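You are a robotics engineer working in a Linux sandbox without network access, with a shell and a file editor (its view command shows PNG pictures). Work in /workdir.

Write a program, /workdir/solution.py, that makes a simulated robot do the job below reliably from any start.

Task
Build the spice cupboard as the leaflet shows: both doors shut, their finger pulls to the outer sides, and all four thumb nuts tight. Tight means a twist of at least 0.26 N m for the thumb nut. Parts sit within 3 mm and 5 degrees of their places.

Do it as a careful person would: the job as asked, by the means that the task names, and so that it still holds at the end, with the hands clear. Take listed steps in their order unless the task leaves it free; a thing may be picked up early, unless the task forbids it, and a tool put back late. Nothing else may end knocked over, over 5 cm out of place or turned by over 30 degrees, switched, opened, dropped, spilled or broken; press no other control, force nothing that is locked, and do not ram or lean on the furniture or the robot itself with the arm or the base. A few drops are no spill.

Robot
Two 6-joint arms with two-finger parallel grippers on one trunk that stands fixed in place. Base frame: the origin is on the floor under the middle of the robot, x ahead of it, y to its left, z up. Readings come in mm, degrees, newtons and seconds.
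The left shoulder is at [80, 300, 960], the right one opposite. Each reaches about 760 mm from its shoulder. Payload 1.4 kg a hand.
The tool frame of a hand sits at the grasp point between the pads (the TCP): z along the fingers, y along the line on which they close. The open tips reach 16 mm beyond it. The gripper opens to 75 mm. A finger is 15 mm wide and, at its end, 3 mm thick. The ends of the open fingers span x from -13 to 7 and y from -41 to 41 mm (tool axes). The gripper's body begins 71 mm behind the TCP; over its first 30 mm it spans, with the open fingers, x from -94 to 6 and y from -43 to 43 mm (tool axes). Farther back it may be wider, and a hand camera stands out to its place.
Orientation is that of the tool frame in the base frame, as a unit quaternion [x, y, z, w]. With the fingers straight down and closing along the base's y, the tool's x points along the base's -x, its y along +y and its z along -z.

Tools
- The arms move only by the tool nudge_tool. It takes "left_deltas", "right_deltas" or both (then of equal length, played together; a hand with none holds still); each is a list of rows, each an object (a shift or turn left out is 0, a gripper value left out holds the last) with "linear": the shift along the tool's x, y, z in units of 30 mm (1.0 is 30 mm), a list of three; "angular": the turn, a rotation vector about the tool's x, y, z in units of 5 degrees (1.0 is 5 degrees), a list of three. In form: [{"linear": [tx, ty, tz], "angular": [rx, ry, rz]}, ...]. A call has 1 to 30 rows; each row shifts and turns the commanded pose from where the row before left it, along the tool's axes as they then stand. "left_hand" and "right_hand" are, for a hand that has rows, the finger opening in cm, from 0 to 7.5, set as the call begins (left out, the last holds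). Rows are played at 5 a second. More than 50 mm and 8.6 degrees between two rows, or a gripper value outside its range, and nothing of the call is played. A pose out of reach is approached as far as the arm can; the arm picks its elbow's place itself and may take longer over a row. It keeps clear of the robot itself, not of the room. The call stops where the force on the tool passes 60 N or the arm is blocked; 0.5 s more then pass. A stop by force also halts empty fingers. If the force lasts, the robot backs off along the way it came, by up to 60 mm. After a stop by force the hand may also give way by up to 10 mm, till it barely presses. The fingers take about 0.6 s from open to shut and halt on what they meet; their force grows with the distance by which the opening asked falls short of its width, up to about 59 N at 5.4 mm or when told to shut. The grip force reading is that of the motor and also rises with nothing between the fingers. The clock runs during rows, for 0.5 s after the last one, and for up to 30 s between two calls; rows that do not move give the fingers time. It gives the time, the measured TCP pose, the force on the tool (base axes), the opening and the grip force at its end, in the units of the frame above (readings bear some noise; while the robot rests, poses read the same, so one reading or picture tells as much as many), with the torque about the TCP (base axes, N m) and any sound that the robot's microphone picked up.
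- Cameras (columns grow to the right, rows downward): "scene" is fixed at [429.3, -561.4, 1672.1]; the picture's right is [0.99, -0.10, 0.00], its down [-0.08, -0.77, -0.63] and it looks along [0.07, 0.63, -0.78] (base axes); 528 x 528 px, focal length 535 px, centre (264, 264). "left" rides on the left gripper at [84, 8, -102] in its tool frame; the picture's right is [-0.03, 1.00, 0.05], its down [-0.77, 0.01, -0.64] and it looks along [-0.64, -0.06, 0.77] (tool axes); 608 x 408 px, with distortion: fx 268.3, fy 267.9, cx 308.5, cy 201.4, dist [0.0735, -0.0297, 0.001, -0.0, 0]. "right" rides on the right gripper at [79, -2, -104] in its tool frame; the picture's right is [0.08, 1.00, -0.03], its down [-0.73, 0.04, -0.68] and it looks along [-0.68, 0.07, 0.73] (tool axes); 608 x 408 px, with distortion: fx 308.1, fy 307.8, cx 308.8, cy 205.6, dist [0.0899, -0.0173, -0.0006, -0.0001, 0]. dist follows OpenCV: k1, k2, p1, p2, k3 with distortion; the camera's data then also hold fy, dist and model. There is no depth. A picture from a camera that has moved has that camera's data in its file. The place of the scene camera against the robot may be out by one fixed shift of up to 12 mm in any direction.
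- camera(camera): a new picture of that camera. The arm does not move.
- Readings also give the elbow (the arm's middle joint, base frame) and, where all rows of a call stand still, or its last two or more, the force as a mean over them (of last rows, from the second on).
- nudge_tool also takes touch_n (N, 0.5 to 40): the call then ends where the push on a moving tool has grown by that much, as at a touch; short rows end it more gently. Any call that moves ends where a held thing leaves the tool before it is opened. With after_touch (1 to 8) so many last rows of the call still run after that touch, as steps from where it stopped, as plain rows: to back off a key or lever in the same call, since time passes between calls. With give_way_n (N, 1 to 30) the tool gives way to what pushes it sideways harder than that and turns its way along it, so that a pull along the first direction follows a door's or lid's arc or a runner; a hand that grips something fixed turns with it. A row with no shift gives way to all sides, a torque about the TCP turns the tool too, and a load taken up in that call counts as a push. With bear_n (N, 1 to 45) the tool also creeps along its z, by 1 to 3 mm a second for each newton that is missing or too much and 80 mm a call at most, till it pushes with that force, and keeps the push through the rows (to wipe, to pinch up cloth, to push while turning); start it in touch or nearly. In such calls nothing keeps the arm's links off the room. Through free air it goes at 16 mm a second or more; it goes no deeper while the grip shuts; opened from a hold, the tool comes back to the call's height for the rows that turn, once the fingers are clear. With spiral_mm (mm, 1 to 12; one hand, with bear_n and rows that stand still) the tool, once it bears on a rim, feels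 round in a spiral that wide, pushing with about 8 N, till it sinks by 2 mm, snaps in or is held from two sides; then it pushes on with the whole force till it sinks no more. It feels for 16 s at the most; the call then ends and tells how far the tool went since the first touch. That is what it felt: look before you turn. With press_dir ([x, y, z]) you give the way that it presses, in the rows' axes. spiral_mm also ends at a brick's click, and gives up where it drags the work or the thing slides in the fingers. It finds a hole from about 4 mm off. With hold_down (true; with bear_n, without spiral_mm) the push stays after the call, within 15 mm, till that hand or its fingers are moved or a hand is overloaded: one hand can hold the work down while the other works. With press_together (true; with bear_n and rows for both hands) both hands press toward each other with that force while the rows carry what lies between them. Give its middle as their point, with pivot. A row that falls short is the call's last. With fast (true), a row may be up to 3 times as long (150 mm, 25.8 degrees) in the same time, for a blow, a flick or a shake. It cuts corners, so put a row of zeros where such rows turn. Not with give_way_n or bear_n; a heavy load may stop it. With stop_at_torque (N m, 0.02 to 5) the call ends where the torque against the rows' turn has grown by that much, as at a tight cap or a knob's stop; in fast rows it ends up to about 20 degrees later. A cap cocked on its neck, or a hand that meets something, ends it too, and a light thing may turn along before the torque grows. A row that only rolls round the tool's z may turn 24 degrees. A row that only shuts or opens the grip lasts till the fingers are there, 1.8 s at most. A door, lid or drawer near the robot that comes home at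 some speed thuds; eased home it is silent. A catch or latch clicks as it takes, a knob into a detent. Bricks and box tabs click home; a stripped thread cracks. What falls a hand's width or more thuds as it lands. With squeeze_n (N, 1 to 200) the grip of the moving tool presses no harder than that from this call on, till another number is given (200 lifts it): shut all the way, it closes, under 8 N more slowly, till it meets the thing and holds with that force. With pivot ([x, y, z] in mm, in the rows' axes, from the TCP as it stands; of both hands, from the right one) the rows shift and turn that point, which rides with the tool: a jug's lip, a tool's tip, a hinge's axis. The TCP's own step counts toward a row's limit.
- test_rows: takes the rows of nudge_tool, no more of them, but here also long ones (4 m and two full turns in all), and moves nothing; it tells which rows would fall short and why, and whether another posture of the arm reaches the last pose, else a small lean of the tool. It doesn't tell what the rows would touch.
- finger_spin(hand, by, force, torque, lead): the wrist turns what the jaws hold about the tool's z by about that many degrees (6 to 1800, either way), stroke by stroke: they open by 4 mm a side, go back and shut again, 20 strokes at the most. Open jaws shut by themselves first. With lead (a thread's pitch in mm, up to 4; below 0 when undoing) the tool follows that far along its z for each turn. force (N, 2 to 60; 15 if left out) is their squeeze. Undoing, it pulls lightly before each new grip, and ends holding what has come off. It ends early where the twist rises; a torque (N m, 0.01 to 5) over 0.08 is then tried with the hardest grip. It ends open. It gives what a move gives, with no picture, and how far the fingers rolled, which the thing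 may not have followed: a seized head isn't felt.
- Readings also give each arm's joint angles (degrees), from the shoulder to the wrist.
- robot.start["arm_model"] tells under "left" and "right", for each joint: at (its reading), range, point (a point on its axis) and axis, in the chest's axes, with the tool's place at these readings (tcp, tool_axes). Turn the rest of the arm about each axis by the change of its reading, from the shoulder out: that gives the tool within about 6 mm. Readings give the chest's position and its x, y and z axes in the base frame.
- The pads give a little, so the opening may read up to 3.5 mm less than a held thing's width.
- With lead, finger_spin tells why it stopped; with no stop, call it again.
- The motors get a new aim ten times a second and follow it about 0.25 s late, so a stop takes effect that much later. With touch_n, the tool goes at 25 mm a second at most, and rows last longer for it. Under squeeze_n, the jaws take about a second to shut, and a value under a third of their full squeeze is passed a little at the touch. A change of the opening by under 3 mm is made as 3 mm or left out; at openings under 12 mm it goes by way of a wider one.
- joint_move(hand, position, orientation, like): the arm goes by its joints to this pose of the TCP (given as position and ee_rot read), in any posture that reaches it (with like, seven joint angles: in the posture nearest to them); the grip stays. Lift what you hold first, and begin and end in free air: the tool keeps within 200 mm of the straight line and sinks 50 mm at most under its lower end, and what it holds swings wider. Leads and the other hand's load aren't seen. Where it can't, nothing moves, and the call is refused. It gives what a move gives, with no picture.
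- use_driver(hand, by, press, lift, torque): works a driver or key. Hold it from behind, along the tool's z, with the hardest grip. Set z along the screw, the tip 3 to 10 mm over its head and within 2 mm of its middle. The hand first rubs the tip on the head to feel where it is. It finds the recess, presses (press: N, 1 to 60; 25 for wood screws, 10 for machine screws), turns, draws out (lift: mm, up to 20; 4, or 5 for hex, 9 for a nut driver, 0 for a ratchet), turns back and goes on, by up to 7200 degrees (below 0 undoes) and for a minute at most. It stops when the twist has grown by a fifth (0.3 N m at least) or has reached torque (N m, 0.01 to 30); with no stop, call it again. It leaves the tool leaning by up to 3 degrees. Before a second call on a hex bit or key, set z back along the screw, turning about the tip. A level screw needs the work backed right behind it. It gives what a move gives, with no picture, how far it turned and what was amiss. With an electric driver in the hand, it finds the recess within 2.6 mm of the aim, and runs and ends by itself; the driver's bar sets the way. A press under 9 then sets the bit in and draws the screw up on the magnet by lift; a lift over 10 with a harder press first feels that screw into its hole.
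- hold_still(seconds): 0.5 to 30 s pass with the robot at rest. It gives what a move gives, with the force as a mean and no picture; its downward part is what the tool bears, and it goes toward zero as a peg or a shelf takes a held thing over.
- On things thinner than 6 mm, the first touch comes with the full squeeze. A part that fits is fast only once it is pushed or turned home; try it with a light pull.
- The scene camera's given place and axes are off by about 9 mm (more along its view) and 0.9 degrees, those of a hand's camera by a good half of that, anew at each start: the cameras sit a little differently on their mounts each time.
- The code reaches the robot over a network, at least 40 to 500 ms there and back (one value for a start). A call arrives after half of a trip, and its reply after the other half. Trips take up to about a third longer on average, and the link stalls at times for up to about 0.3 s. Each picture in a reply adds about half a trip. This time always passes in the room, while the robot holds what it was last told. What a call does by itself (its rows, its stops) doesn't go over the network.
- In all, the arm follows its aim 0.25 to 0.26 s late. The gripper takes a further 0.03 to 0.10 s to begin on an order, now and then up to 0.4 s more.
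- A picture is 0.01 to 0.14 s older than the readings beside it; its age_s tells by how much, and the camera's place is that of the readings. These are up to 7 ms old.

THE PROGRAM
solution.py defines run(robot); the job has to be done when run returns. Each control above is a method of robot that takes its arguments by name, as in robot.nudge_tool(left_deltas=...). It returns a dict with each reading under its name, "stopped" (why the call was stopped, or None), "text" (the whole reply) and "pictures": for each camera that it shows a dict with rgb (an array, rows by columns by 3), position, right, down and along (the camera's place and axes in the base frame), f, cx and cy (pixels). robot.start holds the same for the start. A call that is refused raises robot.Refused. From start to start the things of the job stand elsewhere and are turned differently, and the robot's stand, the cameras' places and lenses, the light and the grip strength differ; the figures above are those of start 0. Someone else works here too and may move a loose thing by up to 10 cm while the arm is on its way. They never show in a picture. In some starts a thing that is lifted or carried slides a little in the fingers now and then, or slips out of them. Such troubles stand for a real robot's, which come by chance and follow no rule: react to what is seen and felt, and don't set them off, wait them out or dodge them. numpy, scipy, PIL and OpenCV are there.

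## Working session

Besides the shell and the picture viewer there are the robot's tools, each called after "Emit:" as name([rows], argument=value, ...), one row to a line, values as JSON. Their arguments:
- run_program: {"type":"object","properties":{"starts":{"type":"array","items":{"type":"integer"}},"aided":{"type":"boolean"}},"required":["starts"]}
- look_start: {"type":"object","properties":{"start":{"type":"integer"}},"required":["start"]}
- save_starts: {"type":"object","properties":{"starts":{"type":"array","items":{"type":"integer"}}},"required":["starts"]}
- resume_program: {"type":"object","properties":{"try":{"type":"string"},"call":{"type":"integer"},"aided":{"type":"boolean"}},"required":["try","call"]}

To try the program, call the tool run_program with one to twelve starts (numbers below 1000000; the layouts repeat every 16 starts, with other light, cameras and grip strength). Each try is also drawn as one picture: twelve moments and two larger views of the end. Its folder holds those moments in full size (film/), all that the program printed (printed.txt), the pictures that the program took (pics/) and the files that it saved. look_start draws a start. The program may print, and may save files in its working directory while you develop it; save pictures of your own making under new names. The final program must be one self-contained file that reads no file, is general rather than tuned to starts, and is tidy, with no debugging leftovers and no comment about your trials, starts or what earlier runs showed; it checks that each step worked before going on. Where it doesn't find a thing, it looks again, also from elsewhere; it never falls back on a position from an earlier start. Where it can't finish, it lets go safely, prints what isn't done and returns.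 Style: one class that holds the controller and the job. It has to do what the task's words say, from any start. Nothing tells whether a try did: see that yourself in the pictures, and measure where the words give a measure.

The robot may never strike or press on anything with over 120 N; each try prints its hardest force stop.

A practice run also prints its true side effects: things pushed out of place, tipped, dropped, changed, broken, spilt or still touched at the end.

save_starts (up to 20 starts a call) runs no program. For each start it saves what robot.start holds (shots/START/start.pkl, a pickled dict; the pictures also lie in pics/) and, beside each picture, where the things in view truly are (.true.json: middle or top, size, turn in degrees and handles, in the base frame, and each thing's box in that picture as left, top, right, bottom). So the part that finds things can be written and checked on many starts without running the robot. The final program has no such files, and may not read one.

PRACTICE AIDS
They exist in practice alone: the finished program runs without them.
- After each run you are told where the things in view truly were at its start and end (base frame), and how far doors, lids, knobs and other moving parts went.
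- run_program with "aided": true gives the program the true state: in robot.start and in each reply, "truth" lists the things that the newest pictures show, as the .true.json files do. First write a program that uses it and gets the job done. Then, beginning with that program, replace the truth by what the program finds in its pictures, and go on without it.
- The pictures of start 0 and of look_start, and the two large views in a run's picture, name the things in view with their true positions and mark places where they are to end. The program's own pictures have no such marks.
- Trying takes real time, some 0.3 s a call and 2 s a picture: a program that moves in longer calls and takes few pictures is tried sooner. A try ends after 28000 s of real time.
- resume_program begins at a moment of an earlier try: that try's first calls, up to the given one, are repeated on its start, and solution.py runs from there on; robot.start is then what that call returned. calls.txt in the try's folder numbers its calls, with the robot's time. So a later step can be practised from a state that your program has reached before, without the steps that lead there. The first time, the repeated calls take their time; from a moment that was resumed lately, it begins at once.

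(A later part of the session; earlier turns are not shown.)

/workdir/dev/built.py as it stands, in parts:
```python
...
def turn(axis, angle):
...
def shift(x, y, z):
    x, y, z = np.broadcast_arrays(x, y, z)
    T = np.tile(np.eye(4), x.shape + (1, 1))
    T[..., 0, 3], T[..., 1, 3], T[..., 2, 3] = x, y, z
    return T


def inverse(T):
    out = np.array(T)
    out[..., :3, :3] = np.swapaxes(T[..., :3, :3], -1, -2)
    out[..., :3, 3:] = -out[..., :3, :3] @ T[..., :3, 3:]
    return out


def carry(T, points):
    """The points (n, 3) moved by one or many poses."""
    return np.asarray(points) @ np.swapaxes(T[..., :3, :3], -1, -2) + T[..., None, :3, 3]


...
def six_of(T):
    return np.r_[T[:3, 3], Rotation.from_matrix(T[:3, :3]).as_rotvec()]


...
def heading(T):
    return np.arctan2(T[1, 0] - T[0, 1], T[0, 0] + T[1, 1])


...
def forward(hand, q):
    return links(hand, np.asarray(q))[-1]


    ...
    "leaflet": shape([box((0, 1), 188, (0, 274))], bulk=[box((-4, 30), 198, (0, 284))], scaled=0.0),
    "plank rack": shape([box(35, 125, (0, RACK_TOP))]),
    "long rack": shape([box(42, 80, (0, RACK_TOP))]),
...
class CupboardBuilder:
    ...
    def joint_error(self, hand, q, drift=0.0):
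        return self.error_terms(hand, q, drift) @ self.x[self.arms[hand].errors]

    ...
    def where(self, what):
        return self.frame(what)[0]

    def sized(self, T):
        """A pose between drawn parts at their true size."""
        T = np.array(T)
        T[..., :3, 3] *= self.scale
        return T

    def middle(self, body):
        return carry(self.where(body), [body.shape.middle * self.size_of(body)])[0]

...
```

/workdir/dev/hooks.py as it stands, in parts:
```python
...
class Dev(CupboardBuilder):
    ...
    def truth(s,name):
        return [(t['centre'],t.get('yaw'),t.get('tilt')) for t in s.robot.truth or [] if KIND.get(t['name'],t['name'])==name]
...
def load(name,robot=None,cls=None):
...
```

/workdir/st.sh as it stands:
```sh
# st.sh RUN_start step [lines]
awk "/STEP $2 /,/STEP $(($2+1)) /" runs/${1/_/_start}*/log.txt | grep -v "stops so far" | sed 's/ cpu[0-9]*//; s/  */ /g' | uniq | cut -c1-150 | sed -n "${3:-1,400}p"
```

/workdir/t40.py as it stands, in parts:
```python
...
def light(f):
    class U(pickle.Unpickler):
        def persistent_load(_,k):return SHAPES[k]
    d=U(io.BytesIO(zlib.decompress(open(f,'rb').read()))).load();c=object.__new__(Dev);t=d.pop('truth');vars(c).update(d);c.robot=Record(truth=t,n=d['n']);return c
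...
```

```bash
cd /workdir && sh st.sh 019_81 12 1,30; echo ------; sh st.sh 019_88 12 1,22; echo -----; sh st.sh 019_82 12 1,22; echo ----; sh st.sh 019_87 12 1,14;  sh st.sh 019_95 12 1,14
```

```text
[531 1234s] STEP 12 door
[531 1234s] PLAN door left 4.754710876411529 45 0.0
[533 1238s] look left door 0.97/234 0.80/3237 1.00/581
[535 1246s] settle [-2.4 -0.7 35.9] [ 2.2 -0.2 0.3] -> 0.49
[536 1246s] look left door 1.00/234 0.78/2916 * 1.00/678
[538 1253s] settle [-3.3 2.3 31.6] [-1.2 1.4 -0. ] -> 1.12
[539 1253s] look left door 1.00/234 0.84/2637 * 1.00/890
[540 1257s] settle [-0.9 0.8 1.9] -> 0.93
[541 1258s] gripped 3.6 4.204445960613683 [-0.37 0. -1.22 0. -0. -0. ]
[542 1260s] WAY left inf 0.0 0.0 2.3125613216775953
 ! 544 None ['heard: thud']
[546 1273s] look right door 0.90/216 0.62/375 0.94/733
[546 1273s] watch [1.2 1.11 0.65] [0.25 0.59 0.18] moved [-0.8 -4.18 1.35]
[546 1273s] PASS 185 2.3125613216775953 3.3174045987206577
[548 1275s] look right door 0.75/222 0.08/349X 0.96/657
[550 1282s] settle [-13.1 -33.1 1.9] [-1.9 0.1 -0.5] -> 1.46
[551 1282s] look right door 0.83/222 0.08/359X 0.96/832
[552 1286s] settle [ -9.8 -29.3 -0.5] -> 0.55
[553 1286s] look right door 0.97/222 0.10/368X 0.91/997
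[555 1293s] settle [ 1.1 -0.1 0.9] [-0.1 -0. 1.7] -> 0.93
[556 1294s] gripped 3.4 4.204445960613683 [ 0.86 0. -0.7 0. -0. 0. ]
[558 1298s] WAY right inf 0.0 0.0 0.21685819667759532
[561 1302s] look left door 1.00/227 0.73/3663 1.00/774
[561 1302s] watch [1. 1.08 0.87] [0.46 0.31 0.19] moved [-0.23 -0.49 1.43]
[561 1302s] PASS 133 0.21685819667759532 1.5092454278318532
[563 1306s] look left door 1.00/234 0.97/215 0.80/516
[564 1310s] settle [-5.2 25.6 24.5] -> 0.61
[565 1310s] look left door 1.00/234 0.96/228 0.86/603
[566 1314s] settle [-2.7 23.4 22.3] -> 0.94
[567 1314s] look left door 1.00/234 0.91/308 0.92/721
------
[509 1145s] STEP 12 door
[509 1145s] PLAN door left 2.357591593768471 33 0.0
[511 1149s] look left door 0.94/184 0.80/4903 0.96/560
[513 1157s] settle [29. -0.6 35.4] [-21.4 -1. 7.7] -> 1.49
[514 1157s] look left door 1.00/184 0.82/4924 * 1.00/674
[515 1161s] settle [ 5. 1.9 29. ] -> 1.15
[516 1161s] look left door 0.96/184 0.77/4345 * 0.99/798
[518 1168s] settle [-0.1 0.1 -2.8] [1. 0.6 2.9] -> 0.82
[519 1169s] gripped 3.1 3.764072462172026 [-0.07 -0. -0.67 -0. 0. 0. ]
[520 1171s] WAY left 0.8905480733038267 0.0 0.0 2.7978405347546254
[523 1180s] look left 0.79/6032
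[525 1184s] look right door 0.92/203 0.77/3279 0.96/1081
[525 1184s] watch [1.75 3.2 1.08] [0.4 0.31 0.12] moved [-0.75 10.09 -8.2 ] [-0.49 9.93 0.87]
[525 1184s] NOTE slid 13
[525 1184s] WAY left 0.6011921434616376 0.0 0.0 2.7978405347546254
[528 1188s] look left 0.78/5535
[530 1194s] look right door 0.82/203 0.65/3922 0.92/832
[530 1194s] watch [0.42 0.32 0.15] [0.17 0.26 0.09] moved [-0.36 0.5 -0.87] [-0.26 0.5 -0.78]
[533 1205s] settle [-45.7 6.1 7. ] [ 3.2 -1.7 5.7] [-0.7 1.3 -3.3] -> 1.13
[534 1208s] settle [-0.5 -0.9 4.2] -> 1.15
[535 1208s] look left 0.81/3914
[537 1214s] look right door 0.95/203 0.77/5499 0.88/508
-----
[544 1414s] STEP 12 door
[544 1414s] PLAN door left 4.721271082586137 45 0.0
[546 1420s] look left door 0.94/210 0.77/4536 0.98/662
[547 1426s] settle [-3.3 -0.5 41. ] -> 0.99
[548 1426s] look left door 0.90/210 0.78/4180 0.90/767
[549 1430s] settle [ 2. 1.7 33. ] -> 0.53
[550 1430s] look left door 1.00/210 0.78/3330 0.87/922
[550 1430s] settle -> 0.08
[551 1433s] gripped 3.1 3.8940224809539363 [-0.05 0. -0.07 0. 0. 0. ]
 ! 552 stopped in row 6 (left hand): the held thing left the tool; the commanded pose is now the measured one ['stopped in row 6 (left hand): the held
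[552 1435s] TROUBLE the door has slipped out of the fingers
[555 1442s] look left 1.00/205 0.80/1781
[557 1445s] look left 1.00/205 0.59/1381
[559 1448s] look left 1.00/205 0.51/801
[559 1448s] locate door 0.42/0.35 [327. 651. 5.]
[559 1448s] locate door 0.29/0.23 [475. 643. 4.]
[561 1451s] look left 0.97/205 0.72/5063
[563 1454s] look left 1.00/205 0.76/4000
[565 1457s] look left 0.97/205 0.78/4504
[565 1457s] locate door 0.54/0.57 [517. 69. 5.]
[565 1457s] locate door 0.52/0.37 [514. 116. 3.]
[567 1462s] look left 0.93/205 0.81/1443
----
[707 1833s] STEP 12 door
[707 1833s] PLAN door left 6.767776390504824 45 0.0
[709 1839s] look left door 1.00/216 0.86/4661 0.95/668
[710 1844s] settle [ 1.6 3. 36.4] -> 1.49
[711 1844s] look left door 1.00/216 0.85/4398 0.95/698
[713 1852s] settle [ 0.1 0.7 30. ] [ 0.7 -0.4 2.1] -> 0.98
[714 1852s] look left door 1.00/216 0.84/3807 0.98/790
[714 1852s] settle -> 0.87
[715 1854s] gripped 3.1 4.024516313851233 [-0.36 0. -1.07 -0. -0. 0. ]
[716 1856s] WAY left inf 0.0 0.0 4.399261445831014
[719 1863s] look right door 0.97/190 0.84/5277 1.00/958
[719 1863s] watch [1.91 1.96 0.97] [0.43 0.19 0.1 ] moved [-0.04 0.7 0.3 ]
[719 1863s] PASS 193 4.399261445831014 0.7117515040192746
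[721 1867s] look right door 0.81/194 0.84/1404 0.94/519
[512 1306s] STEP 12 door
[512 1306s] PLAN door left 4.089075465748796 210 0.0
[514 1312s] look left door 0.92/194 0.72/1474 0.97/285
[516 1320s] settle [24.6 1. 37. ] [-3.1 1.8 -0.9] -> 0.57
[517 1320s] look left door 0.87/194 0.36/731X 1.00/466
[518 1324s] settle [15.9 3.1 26.9] -> 0.55
[519 1324s] look left door 0.72/194 0.50/263 1.00/831
[519 1324s] settle -> 0.50
[520 1327s] gripped 3.4 4.223943052224404 [-0.44 0. 0.52 -0. -0. 0. ]
[521 1329s] WAY left inf 0.0 0.0 0.672979840769427
[525 1345s] look right door 0.80/205 0.76/1479 0.98/702
[525 1345s] watch [1.42 2.2 1.27] [0.19 0.55 0.32] moved [ 0. -0.12 0.3 ]
[525 1345s] PASS 68 0.672979840769427 0.4781172505540979
[527 1347s] look right door 0.94/211 0.84/2194 0.97/533
```

```bash
cd /workdir && cat t39.py t40.py | head -50; d=$(echo runs/019_start81*); sed -n '539,546p' $d/calls.txt | cut -c1-600
```

```text
"""t39.py RUN_start a b : arm states in snapshots"""
import sys;sys.path.insert(0,'dev')
from replay import *
run=sys.argv[1].replace('_','_start');a,b=map(int,sys.argv[2:4])
for f in sorted(glob.glob(f'runs/{run}*/s0*.pkl')+glob.glob(f'runs/{run}*/s1*.pkl')):
    n=int(f[-8:-4])
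    if a<=n<=b:
        d=raw(f);c=object.__new__(Dev);vars(c).update(d)
        for h in sys.argv[4:] or SIDE:
            A=c.arms[h];print(n,d['views'][-1].camera[0],h,'read',A.q/DEG,'cmd-read',(backward(h,A.command)-A.q)/DEG,'err',c.joint_error(h,A.q)/DEG,d['reply'][h+'_ft_force'],A.opening)
"""true in-hand position over time and the estimate's error"""
import sys;sys.path.insert(0,'dev')
from replay import *
def light(f):
    class U(pickle.Unpickler):
        def persistent_load(_,k):return SHAPES[k]
    d=U(io.BytesIO(zlib.decompress(open(f,'rb').read()))).load();c=object.__new__(Dev);t=d.pop('truth');vars(c).update(d);c.robot=Record(truth=t,n=d['n']);return c
if __name__=='__main__':
  for run in sys.argv[1:]:
    last={};o=[]
    for f in sorted(glob.glob(f'runs/{run.replace("_","_start")}*/s[01]*.pkl')):
        c=light(f)
        for h,a in c.arms.items():
            if not a.load:last.pop(h,None);continue
            m=c.middle(a.load);t=sorted(c.truth(a.load.kind),key=lambda t:np.linalg.norm(t[0]-m))[:1]
            if not t or np.linalg.norm(t[0][0]-m)>40:continue
            p=carry(inverse(c.where(h)),[t[0][0]])[0];e=carry(inverse(c.where(h)),[m])[0]-p
            if h in last and np.linalg.norm(p-last[h])>2.8:o.append('%d %s JUMP%s'%(c.n,a.load.kind[:5],(p-last[h]).round().astype(int)))
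            if np.linalg.norm(e)>3.5 and a.load.kind!='top':o.append('%d %s e%s'%(c.n,a.load.kind[:5],e.round().astype(int)))
            last[h]=p
    print(run,'; '.join(o).replace('  ',' '),flush=True)
539 1253.2 s camera
540 1256.6 s nudge_tool
541 1257.9 s nudge_tool
542 1259.7 s nudge_tool
543 1264.0 s nudge_tool
544 1267.5 s nudge_tool
545 1272.9 s nudge_tool
546 1273.0 s camera
```

```bash
cd /workdir && cat > t51.py <<'E'
from t40 import *
for run,ns in (('019_81',(533,536,539,546,561)),('019_88',(511,514,516,523,525)),('019_82',(546,548,550,555)),('019_87',(709,711,714,719)),('019_95',(514,517,519,525))):
  for n in ns:
    c=light(glob.glob(f'runs/{run.replace("_","_start")}*/s{n:04d}.pkl')[0])
    r=[b for b in c.racks if b.kind=='plank rack'][0];ds=[b for b in c.bodies if b.kind=='door']
    print(run,n,'q',(c.arms['left'].q/DEG).round(),'tool',c.where('left')[:3,3].round(),'rack',c.middle(r).round(),round(heading(c.where(r))/DEG),c.truth('plank holder') or c.truth('plank rack'))
    print('     doors',[(c.middle(d).round(),(six_of(inverse(c.where(r)@c.sized(shift(0,y,6))@turn(2,np.pi/2))@c.where(d))/[1,1,1,DEG,DEG,DEG]).round(1)) for d,y in zip(ds,(63,105))][:2],c.truth('door'))
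E
python3 t51.py 2>&1 | sed 's/array//g; s/  */ /g'
```

```text
019_81 533 q [ 22. 25. 86. 72. -3. -27.] tool [362. 436. 927.] rack [358. 363. 734.] -5 []
 doors [(([364., 430., 798.]), ([-3.6, 0.4, 0.7, 0. , 4.4, 0.6])), (([368., 476., 798.]), ([-0.4, 0.9, 0.7, 0. , 3.1, 0.6]))] [([366.0, 475.0, 799.0], -5.0, 3), ([362.0, 431.0, 799.0], -5.0, 3)]
019_81 536 q [ 22. 27. 91. 65. -4. -28.] tool [364. 436. 891.] rack [358. 363. 734.] -5 []
 doors [(([367., 427., 799.]), ([-10.1, -2.1, 1.8, 0.5, 7.3, 0.6])), (([368., 476., 798.]), ([-0.4, 0.9, 0.7, 0. , 3.1, 0.6]))] [([366.0, 475.0, 799.0], -5.0, 3), ([362.0, 431.0, 799.0], -5.0, 3)]
019_81 539 q [ 23. 31. 92. 62. -7. -29.] tool [368. 434. 860.] rack [358. 363. 734.] -5 []
 doors [(([367., 421., 798.]), ([-20.2, -1.4, 1.7, 1.7, 11.4, 0.5])), (([368., 476., 798.]), ([-0.4, 0.9, 0.7, 0. , 3.1, 0.6]))] [([366.0, 475.0, 799.0], -5.0, 3), ([362.0, 431.0, 799.0], -5.0, 3)]
019_81 546 q [-24. -1. 91. 53. -1. 95.] tool [ 409. 88. 1099.] rack [358. 363. 734.] -5 []
 doors [(([ 441., 72., 1053.]), ([-359.9, -151.6, 270.6, -23.5, 34. , 74.1])), (([368., 476., 798.]), ([-0.4, 0.9, 0.7, 0. , 3.1, 0.6]))] [([354.0, 330.0, 727.0], -42.0, 90), ([440.0, 69.0, 1055.0], 72.0, 38)]
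019_81 561 q [-30. -6. 96. 49. -12. 57.] tool [ 344. 54. 1099.] rack [358. 363. 734.] -5 []
 doors [(([397., 8., 995.]), ([-435.3, -93.8, 204.5, -3.1, 26.8, 77.6])), (([368., 476., 798.]), ([-0.4, 0.9, 0.7, 0. , 3.1, 0.6]))] [([354.0, 330.0, 727.0], -42.0, 90), ([396.0, 7.0, 996.0], 71.0, 25)]
019_88 511 q [ 7. 49. 48. 82. -1. -12.] tool [479. 346. 918.] rack [423. 282. 737.] -7 []
 doors [(([429., 341., 793.]), ([-5. , 0.5, 0. , -0.1, 5.2, 0.3])), (([434., 382., 793.]), ([-0.8, 0.2, -0.2, -0.1, 3.2, 0.2]))] [([435.0, 382.0, 793.0], -7.0, 3), ([430.0, 343.0, 793.0], -7.0, 3)]
019_88 514 q [ 7. 47. 62. 77. -3. -13.] tool [450. 346. 882.] rack [423. 282. 737.] -7 []
 doors [(([426., 339., 797.]), ([-10.2, 6.6, 3.8, 2.9, 7.9, -0.1])), (([434., 382., 793.]), ([-0.8, 0.2, -0.2, -0.1, 3.2, 0.2]))] [([435.0, 382.0, 793.0], -7.0, 3), ([430.0, 343.0, 793.0], -7.0, 3)]
019_88 516 q [ 8. 52. 63. 75. -4. -14.] tool [445. 344. 851.] rack [423. 282. 737.] -7 []
 doors [(([424., 336., 799.]), ([-17.1, 10.1, 6.5, 4.6, 11.5, -0.3])), (([434., 382., 793.]), ([-0.8, 0.3, -0.2, -0.1, 3.2, 0.2]))] [([435.0, 382.0, 793.0], -7.0, 3), ([430.0, 343.0, 793.0], -7.0, 3)]
019_88 523 q [-34. 41. 65. 68. -12. 114.] tool [427. -18. 915.] rack [423. 282. 737.] -7 []
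 doors [(([419., -34., 859.]), ([-374.3, -27.6, 66.6, 4.1, -2.1, 85.2])), (([434., 382., 793.]), ([-0.8, 0.3, -0.2, -0.1, 3.2, 0.2]))] [([453.0, 352.0, 794.0], -4.0, 9), ([419.0, -30.0, 855.0], 78.0, 5)]
019_88 525 q [-34. 41. 65. 68. -12. 114.] tool [426. -18. 915.] rack [423. 282. 737.] -7 []
 doors [(([420., -29., 855.]), ([-364.2, -27.9, 63. , 0.3, -5.7, 85.2])), (([434., 382., 793.]), ([-0.8, 0.3, -0.2, -0.1, 3.2, 0.2]))] [([453.0, 352.0, 794.0], -4.0, 9), ([419.0, -30.0, 855.0], 78.0, 5)]
019_82 546 q [ 31. 19. 92. 72. -3. -19.] tool [316. 465. 938.] rack [330. 396. 747.] 10 []
 doors [(([320., 460., 807.]), ([ 0.2, -1.4, 1.1, 0. , 3. , 0. ])), (([312., 500., 807.]), ([-0. , -0.2, 1.1, -0.2, 3.1, 0. ]))] [([312.0, 500.0, 809.0], 10.0, 3), ([319.0, 460.0, 809.0], 10.0, 3)]
019_82 548 q [ 31. 21. 98. 63. -3. -19.] tool [320. 465. 898.] rack [330. 396. 747.] 10 []
 doors [(([319., 460., 807.]), ([ 0.1, -0.2, 1.2, -0.3, 3. , 0. ])), (([312., 500., 807.]), ([-0. , -0.2, 1.1, -0.2, 3.1, 0. ]))] [([312.0, 500.0, 809.0], 10.0, 3), ([319.0, 460.0, 809.0], 10.0, 3)]
019_82 550 q [ 31. 23. 103. 56. -3. -19.] tool [318. 463. 865.] rack [330. 396. 747.] 10 []
 doors [(([319., 460., 807.]), ([ 0.1, 0.1, 1.3, -0.1, 3.1, -0. ])), (([312., 500., 807.]), ([-0. , -0.1, 1.1, -0.2, 3.1, 0. ]))] [([312.0, 500.0, 809.0], 10.0, 3), ([319.0, 460.0, 809.0], 10.0, 3)]
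019_82 555 q [17. 27. 97. 67. 14. 18.] tool [329. 413. 880.] rack [330. 396. 747.] 10 []
 doors [(([312., 500., 807.]), ([40.9, -0.1, 1.2, -0.2, 3.1, 0. ]))] [([312.0, 501.0, 809.0], 10.0, 3), ([320.0, 461.0, 809.0], 10.0, 5)]
019_87 709 q [ 12. 33. 74. 77. -4. -16.] tool [411. 376. 927.] rack [400. 302. 739.] -7 []
 doors [(([409., 368., 799.]), ([-0.8, -0.7, -0.2, 0. , 3.3, 0. ])), (([414., 410., 799.]), ([-0.5, -0.9, -0.2, 0.1, 3.1, -0.1]))] [([413.0, 410.0, 801.0], -7.0, 3), ([408.0, 368.0, 801.0], -7.0, 3)]
019_87 711 q [ 12. 33. 82. 68. -5. -16.] tool [409. 372. 889.] rack [400. 302. 739.] -7 []
 doors [(([409., 368., 799.]), ([-0.8, -0.8, -0.2, 0. , 3.3, 0. ])), (([414., 410., 799.]), ([-0.6, -0.9, -0.2, 0.1, 3.2, -0.1]))] [([413.0, 410.0, 801.0], -7.0, 3), ([408.0, 368.0, 801.0], -7.0, 3)]
019_87 714 q [ 11. 35. 87. 62. -4. -15.] tool [409. 371. 858.] rack [400. 302. 739.] -7 []
 doors [(([409., 368., 799.]), ([-0.8, -0.9, -0. , 0. , 3.3, 0. ])), (([414., 410., 799.]), ([-0.6, -0.9, -0.2, 0.1, 3.2, -0.1]))] [([413.0, 410.0, 801.0], -7.0, 3), ([408.0, 368.0, 801.0], -7.0, 3)]
019_87 719 q [-11. 13. 91. 56. -25. 83.] tool [ 426. 117. 1018.] rack [400. 302. 739.] -7 []
 doors [(([441., 92., 968.]), ([-294.8, -86.2, 178.2, -0.4, 33.5, 69.9])), (([414., 410., 799.]), ([-0.6, -0.9, -0.2, 0.1, 3.2, -0.1]))] [([413.0, 410.0, 801.0], -7.0, 4), ([440.0, 91.0, 970.0], 61.0, 31)]
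019_95 514 q [ 21. 58. 64. 87. 4. -16.] tool [363. 440. 831.] rack [278. 361. 732.] 7 []
 doors [(([270., 431., 796.]), ([-0.4, -0.1, 0.2, 0.1, 3.3, 0.1])), (([265., 475., 796.]), ([-0. , -0.1, 0.1, 0.1, 3.1, 0.1]))] [([265.0, 475.0, 796.0], 7.0, 3), ([271.0, 431.0, 796.0], 7.0, 3)]
019_95 517 q [ 22. 58. 75. 77. 5. -17.] tool [339. 438. 793.] rack [278. 361. 732.] 7 []
 doors [(([270., 431., 796.]), ([-0.3, -0.1, 0.1, 0.1, 3.3, 0. ])), (([265., 475., 796.]), ([-0. , -0.1, 0.1, 0.1, 3.1, 0.1]))] [([265.0, 475.0, 796.0], 7.0, 3), ([271.0, 431.0, 796.0], 7.0, 3)]
019_95 519 q [ 22. 58. 81. 70. 5. -17.] tool [323. 435. 767.] rack [278. 361. 732.] 7 []
 doors [(([270., 431., 796.]), ([-0.2, -0.2, 0.2, 0. , 3.3, 0. ])), (([265., 475., 796.]), ([-0. , -0.1, 0.1, 0.1, 3.2, 0.1]))] [([265.0, 475.0, 796.0], 7.0, 3), ([271.0, 431.0, 796.0], 7.0, 3)]
019_95 525 q [-23. 19. 102. 43. -26. 89.] tool [386. 40. 941.] rack [278. 361. 732.] 7 []
 doors [(([359., -8., 965.]), ([-447.5, -55.4, 172.9, -12.1, 12.1, 61. ])), (([265., 475., 796.]), ([-0.1, -0.1, 0. , 0.1, 3.2, 0.1]))] [([265.0, 475.0, 796.0], 7.0, 3), ([359.0, -9.0, 965.0], 69.0, 16)]
```

```bash
cd /workdir && sh st.sh 019_87 6 1,70 | grep -v "settle" | cut -c1-140; python3 t40.py 019_87 | cut -c1-900
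```

```text
[299 790s] STEP 6 short plank
[299 790s] PLAN short plank left 3.6562433327728674 15 0.0
[301 795s] look left short plank 0.99/219 0.83/6078 0.95/392
[304 803s] look left short plank 0.97/219 0.84/5035 0.97/501
[307 811s] look left short plank 0.96/219 0.87/4264 0.98/589
[308 814s] gripped 9.2 10.070558489755964 [-0. 0. -0.1 0. 0. -0. ]
[309 816s] WAY left 2.5779896085467167 0.0 38.10949001427234 5.770921332925055
[311 820s] look left 0.76/43
[313 827s] look right short plank 0.97/189 0.94/1003 * 0.76/571
[313 827s] watch [2.03 1.18 0.94] [0.63 1.09 0.14] moved [-5.51 -1.3 -2.59] [-5.43 -2.23 -4.68]
[315 831s] look right short plank 1.00/189 0.80/2555 0.48/280
[315 831s] watch [0.63 1.09 0.14] [0.35 0.4 0.12] moved [0.69 1.75 0. ] [0.69 0.53 0.06]
[315 831s] NOTE slid 6
[315 831s] WAY left 2.716339363350847 0.0 50.81131677586103 6.045077010733093
 ! 317 None ["left hand out of reach, approached as far as the arm can: row 1 (row 1: the arm can't take that pose from this posture; short 
[318 837s] look left 0.25/218X
[320 843s] look right short plank 0.86/190 0.89/3408 * 0.58/454
[320 843s] watch [0.35 0.4 0.12] [0.31 0.96 0.19] moved [-3.34 -0.79 -3.25] [-3.34 -0.13 -3.1 ]
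[322 848s] look right short plank 1.00/189 0.90/1737 * 0.71/315
[322 848s] watch [0.31 0.96 0.19] [0.74 0.63 0.18] moved [ 1.86 -6.67 1.6 ] [ 1.85 -4.45 0.38]
[322 848s] NOTE slid 8
[322 848s] WAY left 2.968373041680795 0.0 50.81003004941573 6.045077010733093
[325 855s] look left 0.37/514X
[327 861s] look right short plank 0.95/189 0.85/2842 0.96/470
[327 861s] watch [0.8 0.69 0.21] [0.25 0.52 0.12] moved [1.74 0.57 0.31] [1.72 0.04 1.12]
[332 876s] look left 0.83/1509
[334 881s] look right short plank 0.97/189 0.87/2012 * 0.72/490
[334 881s] watch [0.48 0.55 0.25] [0.51 0.59 0.16] moved [-0.29 2.76 -3.03] [-0.3 2.53 -1.96]
[336 884s] look right short plank 1.00/189 0.88/2051 0.91/600
[336 884s] watch [0.51 0.59 0.16] [0.31 0.45 0.1 ] moved [ 0.89 1.2 -0.71] [ 0.9 0.93 -0.91]
[336 884s] NOTE hover True 5
[337 887s] WAY left 2.623825301652624 0.0 38.10595909473123 4.123979881197636
[340 893s] look left 0.46/312X
[342 898s] look right short plank 1.00/189 0.90/1422 *** 0.81/510
[342 898s] watch [0.59 0.83 0.3 ] [0.81 0.8 0.15] moved [ 2.91 -2.36 10.92] [ 2.88 -5.18 10.12]
[344 904s] look right short plank 0.97/189 0.83/3741 * 0.92/418
[344 904s] watch [0.81 0.8 0.15] [0.24 0.97 0.14] moved [-2.82 -3.18 2.24] [-2.81 -2.09 3.15]
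[344 904s] NOTE slid 13
[344 904s] WAY left 2.6185563663169367 0.0 38.10575722853477 6.045077010733093
[347 911s] look left 0.35/774X
[349 917s] look right short plank 0.95/189 0.91/1353 ** 0.89/498
[349 917s] watch [0.32 1. 0.2 ] [0.62 0.59 0.14] moved [ -1.97 -1.84 -11.28] [ -1.97 -1.79 -11.48]
[349 917s] NOTE slid 7
[349 917s] WAY left 2.6061944680128715 0.0 38.10557168523009 6.045077010733093
[352 923s] look left 0.49/561
[354 929s] look right short plank 1.00/189 0.85/3945 * 0.89/312
[354 929s] watch [0.64 0.65 0.16] [0.32 1.05 0.2 ] moved [-1.54 0.37 5.22] [-1.53 0.61 4.52]
[356 935s] look right short plank 0.87/189 0.87/849 0.85/377
[356 935s] watch [0.32 1.05 0.2 ] [0.25 0.39 0.12] moved [ 0.6 -2.27 0.48] [ 0.6 -2.41 0.64]
[360 947s] look left 0.65/1514
[362 950s] look right short plank 0.95/189 0.87/1689 * 0.54/431
[362 950s] watch [0.44 0.44 0.24] [0.65 0.78 0.22] moved [-1.37 1.08 -0.95] [-1.37 0.34 -1.04]
[364 956s] look right short plank 0.89/190 0.90/3009 *** 0.90/423
[364 956s] watch [0.65 0.78 0.22] [0.35 0.78 0.22] moved [ 6.2 5.95 -7.42] [ 6.17 5.79 -6.14]
[366 961s] look right short plank 1.00/189 0.85/2099 0.83/514
[366 961s] watch [0.35 0.78 0.22] [0.23 0.41 0.11] moved [-0.74 1.66 -1.53] [-0.73 3.16 -1.95]
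[366 961s] NOTE hover True 14
[367 965s] WAY left 2.5255045460218417 0.0 38.103873539578814 5.770921332925055
[370 971s] look left 0.34/604X
[372 977s] look right short plank 0.92/189 0.89/1064 0.86/414
[372 977s] watch [0.55 0.75 0.3 ] [0.43 0.44 0.12] moved [-2.57 -4.67 -5.08] [-2.58 -5.51 -5.46]
019_87 311 short e[ 4 12 12]; 313 short JUMP[4 3 5]; 313 short e[-4 9 3]; 315 short e[-4 10 3]; 318 short e[-4 10 3]; 320 short e[ 1 10 3]; 322 short e[-1 5 4]; 325 short JUMP[-1 4 4]; 327 short JUMP[ 1 -1 -3]; 332 short JUMP[2 7 5]; 332 short e[-3 -5 -3]; 340 short JUMP[-3 -8 -6]; 340 short e[2 6 6]; 342 short JUMP[-2 -2 -5]; 342 short e[-2 4 5]; 347 short e[-2 3 2]; 349 short JUMP[2 2 6]; 352 short JUMP[-2 -2 -5]; 352 short e[2 3 6]; 354 short e[1 3 2]; 360 short JUMP[ 5 11 11]; 360 short e[-4 -9 -9]; 362 short e[-2 -9 -9]; 364 short e[-2 -4 0]; 370 short JUMP[-10 -10 -9]; 370 short e[10 9 11]; 372 short JUMP[11 6 9]; 377 short JUMP[-1 3 2]; 412 track e[-1 1 5]; 604 short e[ 1 10 12]; 606 short e[-2 12 9]; 610 short JUMP[ 2 10 11]; 610 short e[-4 2 -3]; 618 short JUMP[ -3 -10 -11]; 618 short e[ 3 11 12]; 620 short e[ 2 11 7]; 622 short e[ 0 11 6]; 625 short e[ 1 12 7]; 627 short e[-1 1
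```

```bash
cd /workdir && cat > t52.py <<'E'
from t40 import *
run,a,b,h=sys.argv[1],int(sys.argv[2]),int(sys.argv[3]),sys.argv[4]
for f in sorted(glob.glob(f'runs/{run.replace("_","_start")}*/s[01]*.pkl')):
    if a<=int(f[-8:-4])<=b:
        c=light(f);A=c.arms[h]
        if not A.load:continue
        m=c.middle(A.load);t=sorted(c.truth(A.load.kind),key=lambda t:np.linalg.norm(t[0]-m))[:1]
        if t and np.linalg.norm(t[0][0]-m)<40:print(c.n,c.views[-1].camera[0],'q',(A.q/DEG).round(1),'err',(c.joint_error(h,A.q)/DEG).round(1),'true in read tool',carry(inverse(forward(h,A.q)),[t[0][0]])[0].round(),'est-true',(m-t[0][0]).round())
print(c.x[A.errors[24:]]/[1,1,1,DEG,DEG,DEG],c.x[A.errors[6:12]]/DEG)
E
python3 t52.py 019_87 309 385 left | sed 's/  */ /g'
```

```text
311 l q [-21.2 56.8 15.8 66.7 8.3 14.7] err [ 0.4 -3.3 8.4 -6.1 1.3 -2.3] true in read tool [28. -2. 9.] est-true [ 6. 11. -12.]
313 r q [-21.4 57.1 17.2 66.9 8.6 14.8] err [ 0.2 -3.5 8.4 -6. 1.4 -2.3] true in read tool [32. -0. 13.] est-true [5. 9. 0.]
315 r q [-21.4 57.1 17.2 66.9 8.6 14.8] err [ 0.3 -3.5 8.4 -6. 1.3 -2.3] true in read tool [32. -0. 13.] est-true [ 6. 10. 0.]
318 l q [-21.4 57. 17.3 67. 8.6 14.8] err [ 0.2 -3.5 8.4 -6. 1.4 -2.3] true in read tool [32. -0. 13.] est-true [ 6. 10. 0.]
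320 r q [-21.4 57.1 17.2 66.9 8.6 14.8] err [ 0.2 -3.5 8.4 -6. 1.4 -2.3] true in read tool [32. -0. 13.] est-true [ 2. 9. -3.]
322 r q [-21.4 57.1 17.2 66.9 8.6 14.8] err [ 0.2 -3.5 8.4 -6. 1.4 -2.3] true in read tool [32. -0. 13.] est-true [ 4. 5. -2.]
325 l q [-22.5 56.8 19.6 65. 9.3 13.5] err [-0.1 -3.8 8.4 -5.9 1.5 -2.3] true in read tool [31. 1. 14.] est-true [0. 1. 1.]
327 r q [-22.4 57.3 18.3 65.5 9.3 13.5] err [ 0. -3.6 8.4 -6. 1.4 -2.3] true in read tool [32. 0. 13.] est-true [ 2. 2. -0.]
332 l q [-21.1 51.4 42.9 48.1 9.5 13.4] err [-1. -2.5 4.5 -3.6 1.9 -2.2] true in read tool [34. -1. 9.] est-true [-0. -5. 4.]
334 r q [-21.1 51.5 42.8 48.1 9.5 13.4] err [-1. -2.5 4.5 -3.6 1.9 -2.2] true in read tool [35. -1. 9.] est-true [-1. -3. 1.]
336 r q [-21.1 51.5 42.8 48.1 9.5 13.4] err [-1. -2.5 4.6 -3.7 1.9 -2.2] true in read tool [35. -1. 9.] est-true [ 0. -2. 1.]
340 l q [-22.2 57. 17.4 66.3 8.9 14.4] err [ 0.2 -3.5 8.4 -6. 1.4 -2.4] true in read tool [31. 0. 12.] est-true [ 3. 6. -6.]
342 r q [-21.9 57.4 16. 66.7 8.7 14.3] err [ 0.2 -3.4 8.4 -6.1 1.2 -2.4] true in read tool [30. -3. 8.] est-true [ 6. 4. -3.]
344 r q [-22.1 57.5 15.8 66.9 8.7 14.3] err [ 0.2 -3.3 8.4 -6.1 1.2 -2.4] true in read tool [28. -2. 9.] est-true [ 1. 2. -1.]
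347 l q [-22.1 59.8 15.2 67.7 10. 14.7] err [ 0.3 -3.3 8.4 -6.1 1.2 -2.4] true in read tool [30. -3. 10.] est-true [ 3. 3. -0.]
349 r q [-22.3 59.6 17.1 66.8 10.3 14.8] err [ 0.1 -3.4 8.4 -6. 1.3 -2.4] true in read tool [32. -1. 14.] est-true [ 0. 1. -1.]
352 l q [-21.7 58.7 16.1 66.8 9.3 14.8] err [ 0.1 -3.4 8.4 -6.1 1.3 -2.4] true in read tool [30. -4. 9.] est-true [ 2. 3. -6.]
354 r q [-21.6 58.6 16.2 66.7 9.3 14.8] err [ 0.1 -3.4 8.4 -6.1 1.3 -2.4] true in read tool [30. -5. 8.] est-true [ 1. 3. -2.]
356 r q [-21.6 58.6 16.2 66.7 9.3 14.8] err [ 0.1 -3.4 8.4 -6.1 1.3 -2.4] true in read tool [30. -5. 8.] est-true [ 1. 1. -2.]
360 l q [-20.4 51.3 43.4 47.2 9.3 14.1] err [-1. -2.5 4.5 -3.6 1.9 -2.1] true in read tool [34. -1. 9.] est-true [-4. -9. 10.]
362 r q [-20.4 51.4 43.2 47.2 9.4 14.1] err [-1. -2.6 4.6 -3.6 1.9 -2.1] true in read tool [34. -1. 8.] est-true [-5. -8. 8.]
364 r q [-20.4 51.4 43.2 47.2 9.4 14.1] err [-1. -2.6 4.6 -3.6 1.9 -2.1] true in read tool [34. -1. 8.] est-true [ 1. -4. 1.]
366 r q [-20.4 51.4 43.2 47.2 9.4 14.1] err [-1. -2.6 4.6 -3.7 1.9 -2.1] true in read tool [34. -1. 8.] est-true [ 1. -1. -1.]
370 l q [-22.2 58.5 16.8 67.3 8.8 15.2] err [ 0.1 -3.4 8.4 -6. 1.3 -2.4] true in read tool [24. -3. 9.] est-true [ 0. 9. -14.]
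372 r q [-22.2 57.4 20.8 65.2 8.8 15.2] err [-0.5 -3.9 8.4 -6. 1.5 -2.2] true in read tool [34. -1. 14.] est-true [ 2. 2. -0.]
377 l q [-21. 53.5 39.1 51.2 8.5 15.2] err [-1.1 -2.8 5.1 -3.9 1.9 -2.1] true in read tool [35. -2. 9.] est-true [ 0. -1. 0.]
379 r q [-20.9 53.5 39. 51.2 8.5 15.2] err [-1.1 -2.8 5.2 -3.9 1.9 -2.1] true in read tool [35. -3. 9.] est-true [ 1. -0. 0.]
385 r q [-21.1 52. 43.7 47.5 8.3 14.7] err [-1. -2.5 4.5 -3.6 1.9 -2.1] true in read tool [34. -3. 9.] est-true [ 1. 0. -1.]
[-7.65 -3.02 1.76 0.04 -0.93 -0.72] [ 0.4 0.36 0.28 -2.4 1.25 -2.43]
```

```bash
cd /workdir && grep -l "left the tool" runs/0*/log.txt; for r in 019_82 019_83 019_90; do sh st.sh $r 7 1,16 | cut -c1-130; echo; done
```

```text
runs/018_start65/log.txt
runs/018_start69/log.txt
runs/018_start75/log.txt
runs/018_start76/log.txt
runs/018_start77/log.txt
runs/018_start78/log.txt
runs/019_start82/log.txt
runs/019_start87/log.txt
runs/019_start95/log.txt
[322 831s] STEP 7 track
[322 831s] PLAN track left 15.652797748289933 313 42.0
[324 838s] look left track 0.90/209 0.94/1671 0.85/1678
[327 850s] settle [-24.4 -7.8 28.8] [ 2.4 -0.8 1.7] [-1.5 -0.6 -3.2] -> 0.36
[328 850s] look left track 0.84/209 0.96/998 0.81/1710
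[331 862s] settle [-20.7 -8.2 23.7] [ 0.5 -1.8 0.6] [-1.2 2. -0.2] -> 1.04
[332 862s] look left track 0.73/209 0.00/0X 0.75/1921
[334 870s] settle [-0.5 0.3 3.6] [1.7 0.6 0.8] -> 0.89
[336 875s] gripped 1.6 2.433833945331771 [ 0.3 -0. 1.11 -0. 0. 0. ]
[337 878s] WAY left 2.5853519894272963 -18.0 0.0 4.902693331392037
[341 895s] look right track 0.94/197 0.79/3004 0.60/1299
[341 895s] watch [6.9 4.23 2.26] [0.19 1.05 0.52] moved [ 0.18 1.9 -2.37]
[341 895s] PASS 37 4.902693331392037 3.088175432852696
[343 902s] look right track 0.84/207 0.77/3288 0.80/2139
[345 910s] settle [-23.4 -20.5 12. ] [-0.3 -1.1 -1.7] -> 0.31
[346 910s] look right track 0.87/207 0.77/1756 0.84/2188

[416 1076s] STEP 7 track
[416 1076s] PLAN track left 18.323131544417414 131 48.0
[418 1085s] look left track 0.89/200 0.93/1260 0.95/1684
[421 1096s] settle [-29.3 -8.7 24.3] [-0.6 -0.7 -4.6] [ 2.6 -1.2 4.7] -> 1.98
[422 1096s] look left track 0.87/200 0.67/214 0.90/1899
[425 1108s] settle [-22.8 -6.4 21.6] [1.3 0.3 4.6] [ 0.6 0.9 -3.6] -> 2.22
[426 1108s] look left track 0.99/200 0.00/0X 0.79/2023
[429 1119s] settle [-0.9 -1.7 -1.5] [-0.6 -2. 0.1] [-0.8 0.1 1.6] -> 0.84
[431 1124s] gripped 0.0 2.3539709817026973 [ 0.3 0. 0.44 -0. -0. -0. ]
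[433 1128s] TROUBLE the track did not come between the fingers
[436 1134s] look left 0.99/196 1.00/1359
[438 1137s] look left 0.91/196 0.94/1474
[440 1143s] look left 0.82/196 0.92/1748
[440 1143s] locate track 0.61/0.59 [806. 365. 1.]
[440 1143s] locate track 0.43/0.41 [867. 366. 1.]
[440 1143s] PLAN track left 22.178898335932015 163 54.0

[298 855s] STEP 7 track
[298 855s] PLAN track left 15.52062482910136 318 42.0
[300 864s] look left track 0.82/223 0.74/1669 0.99/1610
[303 876s] settle [-31.5 5.3 20.1] [ 1.1 -3.2 -1.4] [-3.9 0.4 -6.9] -> 2.71
[304 876s] look left track 0.96/223 0.70/1788 0.99/1845
[307 889s] settle [-24.2 3.2 20.8] [ 4.2 -0.1 8.6] [2.5 0.6 7.3] -> 7.88
[308 889s] look left track 0.93/223 0.97/1096 * 0.90/1986
[311 902s] settle [ 5. -0.6 12.4] [ 4.9 0.8 11.7] [ 6.9 -0.4 10.9] -> 7.68
[313 907s] gripped 0.0 2.6421479857192383 [ 2.71 -0. 3.76 0. 0. -0. ]
[315 912s] TROUBLE the track did not come between the fingers
[318 919s] look left 0.93/218 0.26/1606X
[320 922s] look left 0.85/218 0.36/1945X
[322 925s] look left 0.74/218 0.58/2719
[322 925s] locate track 0.81/0.75 [697. 271. 1.]
[322 925s] locate track 0.78/0.80 [699. 256. -2.]
[322 925s] PLAN track left inf 0 0.0
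```

```bash
cd /workdir && grep -h -B2 -A2 "left the tool" runs/018*/log.txt runs/019_start{87,95}/log.txt | sed 's/ cpu[0-9]*//; s/  */ /g' | cut -c1-110 | head -60; sh st.sh 019_83 7 16,70 | grep -v look| cut -c1-130
```

```text
[1047 2658s] STROKE 26.2 [0.03, 0.0, 0.11] [-3.2, -0.3, 0.1] [-1.1 0.23 3.25 -0.33 0.61 -0.89]
[1049 2663s] settle -> 2.61
 ! 1051 stopped in row 16 (left hand): the held thing left the tool; the commanded pose is now the measured on
[1051 2669s] STROKE 0.0 [0.0, 0.02, 0.0] [3.7, -0.8, 0.2] [-17.74 1.77 5.79 -0.23 -2.79 1.78]
[1054 2677s] settle [-0.5 5. 1.5] -> 2.36
[1056 2683s] STROKE 26.2 [0.0, -0.16, 0.18] [-10.6, -0.5, -0.9] [-0.86 -1.14 2.54 -0.05 0.34 -0.59]
[1058 2688s] settle -> 2.71
 ! 1060 stopped in row 14 (left hand): the held thing left the tool; the commanded pose is now the measured on
[1060 2694s] STROKE 1.1 [0.02, -0.1, -0.01] [-5.3, 1.7, -1.5] [-15.47 1.72 0.93 -13.83 -2.7 -14.29]
[1063 2702s] settle [-1.3 4.7 0.1] -> 2.29
--
[1200 3043s] STROKE 25.5 [0.07, -0.03, 0.05] [-7.0, -5.4, 0.2] [-4.22 -0.02 -2.11 -0.27 0.24 0.09]
[1202 3048s] settle -> 3.42
 ! 1204 stopped in row 16 (right hand): the held thing left the tool; the commanded pose is now the measured o
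[1204 3055s] STROKE 0.0 [0.0, 0.01, -0.03] [0.6, -0.2, -1.1] [-14.14 -0.35 -0.97 -11.43 -2. -12.38]
[1207 3064s] settle [-1.6 3.2 -1. ] -> 1.71
--
[1217 3091s] STROKE 26.0 [-0.01, 0.05, 0.14] [-2.1, -1.3, -0.3] [ 1.83 -0.46 0.01 -0.49 0.33 -0.47]
[1219 3097s] settle -> 1.84
 ! 1221 stopped in row 15 (right hand): the held thing left the tool; the commanded pose is now the measured o
[1221 3102s] STROKE 0.0 [-0.02, -0.07, -0.02] [0.3, 0.2, -0.1] [-16.65 3.91 1.22 -18.54 -2.93 -19.12]
[1224 3111s] settle [-3.2 2. 0.1] -> 3.19
[1226 3117s] STROKE 26.0 [0.04, 0.05, 0.11] [4.5, 0.8, -0.5] [-1.05 -0.44 1.18 -0.43 0.07 -0.44]
[1228 3122s] settle -> 3.09
 ! 1230 stopped in row 14 (right hand): the held thing left the tool; the commanded pose is now the measured o
[1230 3128s] STROKE 0.0 [-0.01, 0.05, 0.03] [3.8, 1.9, 1.4] [-14.41 3.7 -0.28 -21.3 -2.67 -22.24]
[1232 3134s] settle -> 2.55
--
[1348 3438s] STROKE 25.6 [-0.01, -0.07, 0.28] [1.7, -1.8, 0.5] [ 1.78 -0.22 -0.25 -0.67 -0.28 -1.67]
[1350 3445s] settle -> 1.68
 ! 1352 stopped in row 25 (left hand): the held thing left the tool; the commanded pose is now the measured on
[1352 3453s] STROKE 0.0 [0.0, 0.02, -0.03] [0.1, 0.5, 1.0] [-18.25 -2.04 3.37 -0.1 -4.03 0.53]
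[1354 3460s] settle -> 2.22
--
[1463 3740s] STROKE 26.0 [-0.07, 0.0, 0.2] [5.4, 0.8, 3.3] [ 1.04 -0.55 1.42 -0.82 -0.57 -1.33]
[1465 3747s] settle -> 2.26
 ! 1467 stopped in row 15 (right hand): the held thing left the tool; the commanded pose is now the measured o
[1467 3753s] STROKE 0.4 [0.04, -0.1, -0.02] [0.1, -0.7, -0.5] [ -1.54 20.12 -1.83 -19.46 -5.02 -85.59]
[1471 3766s] settle [-3.4 -2. -0.6] -> 5.15
--
[1227 3406s] STROKE 24.8 [0.06, -0.07, 0.15] [-1.4, -0.8, -0.3] [ 1.98 -0.62 0.31 -0.21 -0.65 -1.04]
[1229 3413s] settle -> 0.80
 ! 1231 stopped in row 13 (left hand): the held thing left the tool; the commanded pose is now the measured on
[1231 3418s] STROKE 14.4 [-0.11, 0.0, 0.0] [5.4, 3.2, 1.8] [ -0.53 14.2 -2.77 -19.47 -3.64 -95.79]
[1235 3432s] settle [-4.3 -3.8 -0.5] -> 4.79
--
[1395 3853s] STROKE 24.4 [-0.11, 0.19, 0.0] [1.5, -1.4, -1.5] [-1.54 -1.04 1.54 -0.23 -0.07 0.03]
[1398 3861s] settle [1.5 3.2 2.3] -> 1.69
 ! 1400 stopped in row 15 (left hand): the held thing left the tool; the commanded pose is now the measured on
[1400 3867s] STROKE 0.0 [0.02, -0.02, -0.02] [0.0, -1.0, 0.8] [-13.6 0.44 -0.74 -0.07 -2.8 1.45]
[1402 3872s] settle -> 3.03
--
[1421 3921s] STROKE 25.2 [-0.01, 0.0, 0.14] [-5.9, 1.0, -0.5] [ 1.68 -1.04 -1.26 -0.51 0.67 -0.98]
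[1424 3929s] settle [1. 3.2 1.7] -> 1.35
 ! 1426 stopped in row 15 (left hand): the held thing left the tool; the commanded pose is now the measured on
[1426 3935s] STROKE 0.0 [0.01, 0.0, 0.0] [-0.2, 0.7, -0.5] [-13. -1.98 -1.05 -4.84 -2.47 -4.7 ]
[1429 3944s] settle [-0.2 3.5 -0.7] -> 2.65
--
[1564 4331s] STROKE 24.8 [-0.05, 0.2, 0.03] [4.0, 0.0, 1.5] [ 1.88 -0.61 1.74 0.07 -0.06 -0.53]
[1566 4338s] settle -> 1.76
[440 1143s] PLAN track left 22.178898335932015 163 54.0
[445 1158s] settle [-31.5 2.3 17.9] [ 0.1 -0.2 9. ] [-1.9 -0.3 -3.4] -> 1.43
[449 1169s] settle [-24.1 4.3 20.5] [-0.2 0.6 -3. ] [3.5 1.9 1.8] -> 1.55
[453 1181s] settle [-7.2 3.7 3.3] [-1.5 -0.4 2.3] [-0.5 -3.8 0.6] -> 3.70
[455 1186s] gripped 0.0 2.3539709817026973 [-1.29 0. -1.15 -0. 0. 0. ]
[457 1190s] TROUBLE the track did not come between the fingers
[463 1196s] locate track 0.81/0.70 [864. 325. -1.]
[463 1196s] locate track 0.77/0.69 [864. 354. -0.]
[463 1196s] PLAN track left inf 0 0.0
[463 1196s] TROUBLE the track is out of reach
[469 1209s] locate track 0.86/0.78 [854. 356. -0.]
[469 1209s] locate track 0.76/0.70 [855. 384. -0.]
[469 1209s] PLAN track left inf 0 0.0
[469 1209s] TROUBLE the track is out of reach
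[475 1217s] locate track 0.91/0.81 [856. 355. -2.]
[475 1217s] locate track 0.69/0.61 [855. 389. 0.]
[475 1217s] PLAN track left inf 0 0.0
[475 1217s] TROUBLE the track is out of reach
Traceback (most recent call last):
 File "/workdir/dev/hooks.py", line 65, in harness
 try:job(c)
 ~~~^^^
 File "solution.py", line 6, in job
 s=c.steps[c.i];kind,place=s.kind,s.place;c.say('STEP',c.i,kind);c.carry_out(s);c.i+=1
 ~~~~~~~~~~~^^^
 File "/workdir/dev/built.py", line 1991, in carry_out
 self.persist(self.install, step)
 ~~~~~~~~~~~~^^^^^^^^^^^^^^^^^^^^
 File "/workdir/dev/built.py", line 1979, in persist
 return action(*arguments)
 File "/workdir/dev/built.py", line 1987, in install
 step.part = self.mount(step.kind, step.place)
 ~~~~~~~~~~^^^^^^^^^^^^^^^^^^^^^^^
 File "/workdir/dev/built.py", line 1853, in mount
 hand, rested = self.grab(parts, onward)
 ~~~~~~~~~^^^^^^^^^^^^^^^
 File "/workdir/dev/built.py", line 1705, in grab
 self.miss(plan.part, "is out of reach")
 ~~~~~~~~~^^^^^^^^^^^^^^^^^^^^^^^^^^^^^^
 File "/workdir/dev/built.py", line 1682, in miss
 raise RuntimeError(f"the {part.kind} {what}")
RuntimeError: the track is out of reach
[475 1217s] CHECKPOINT crash
```

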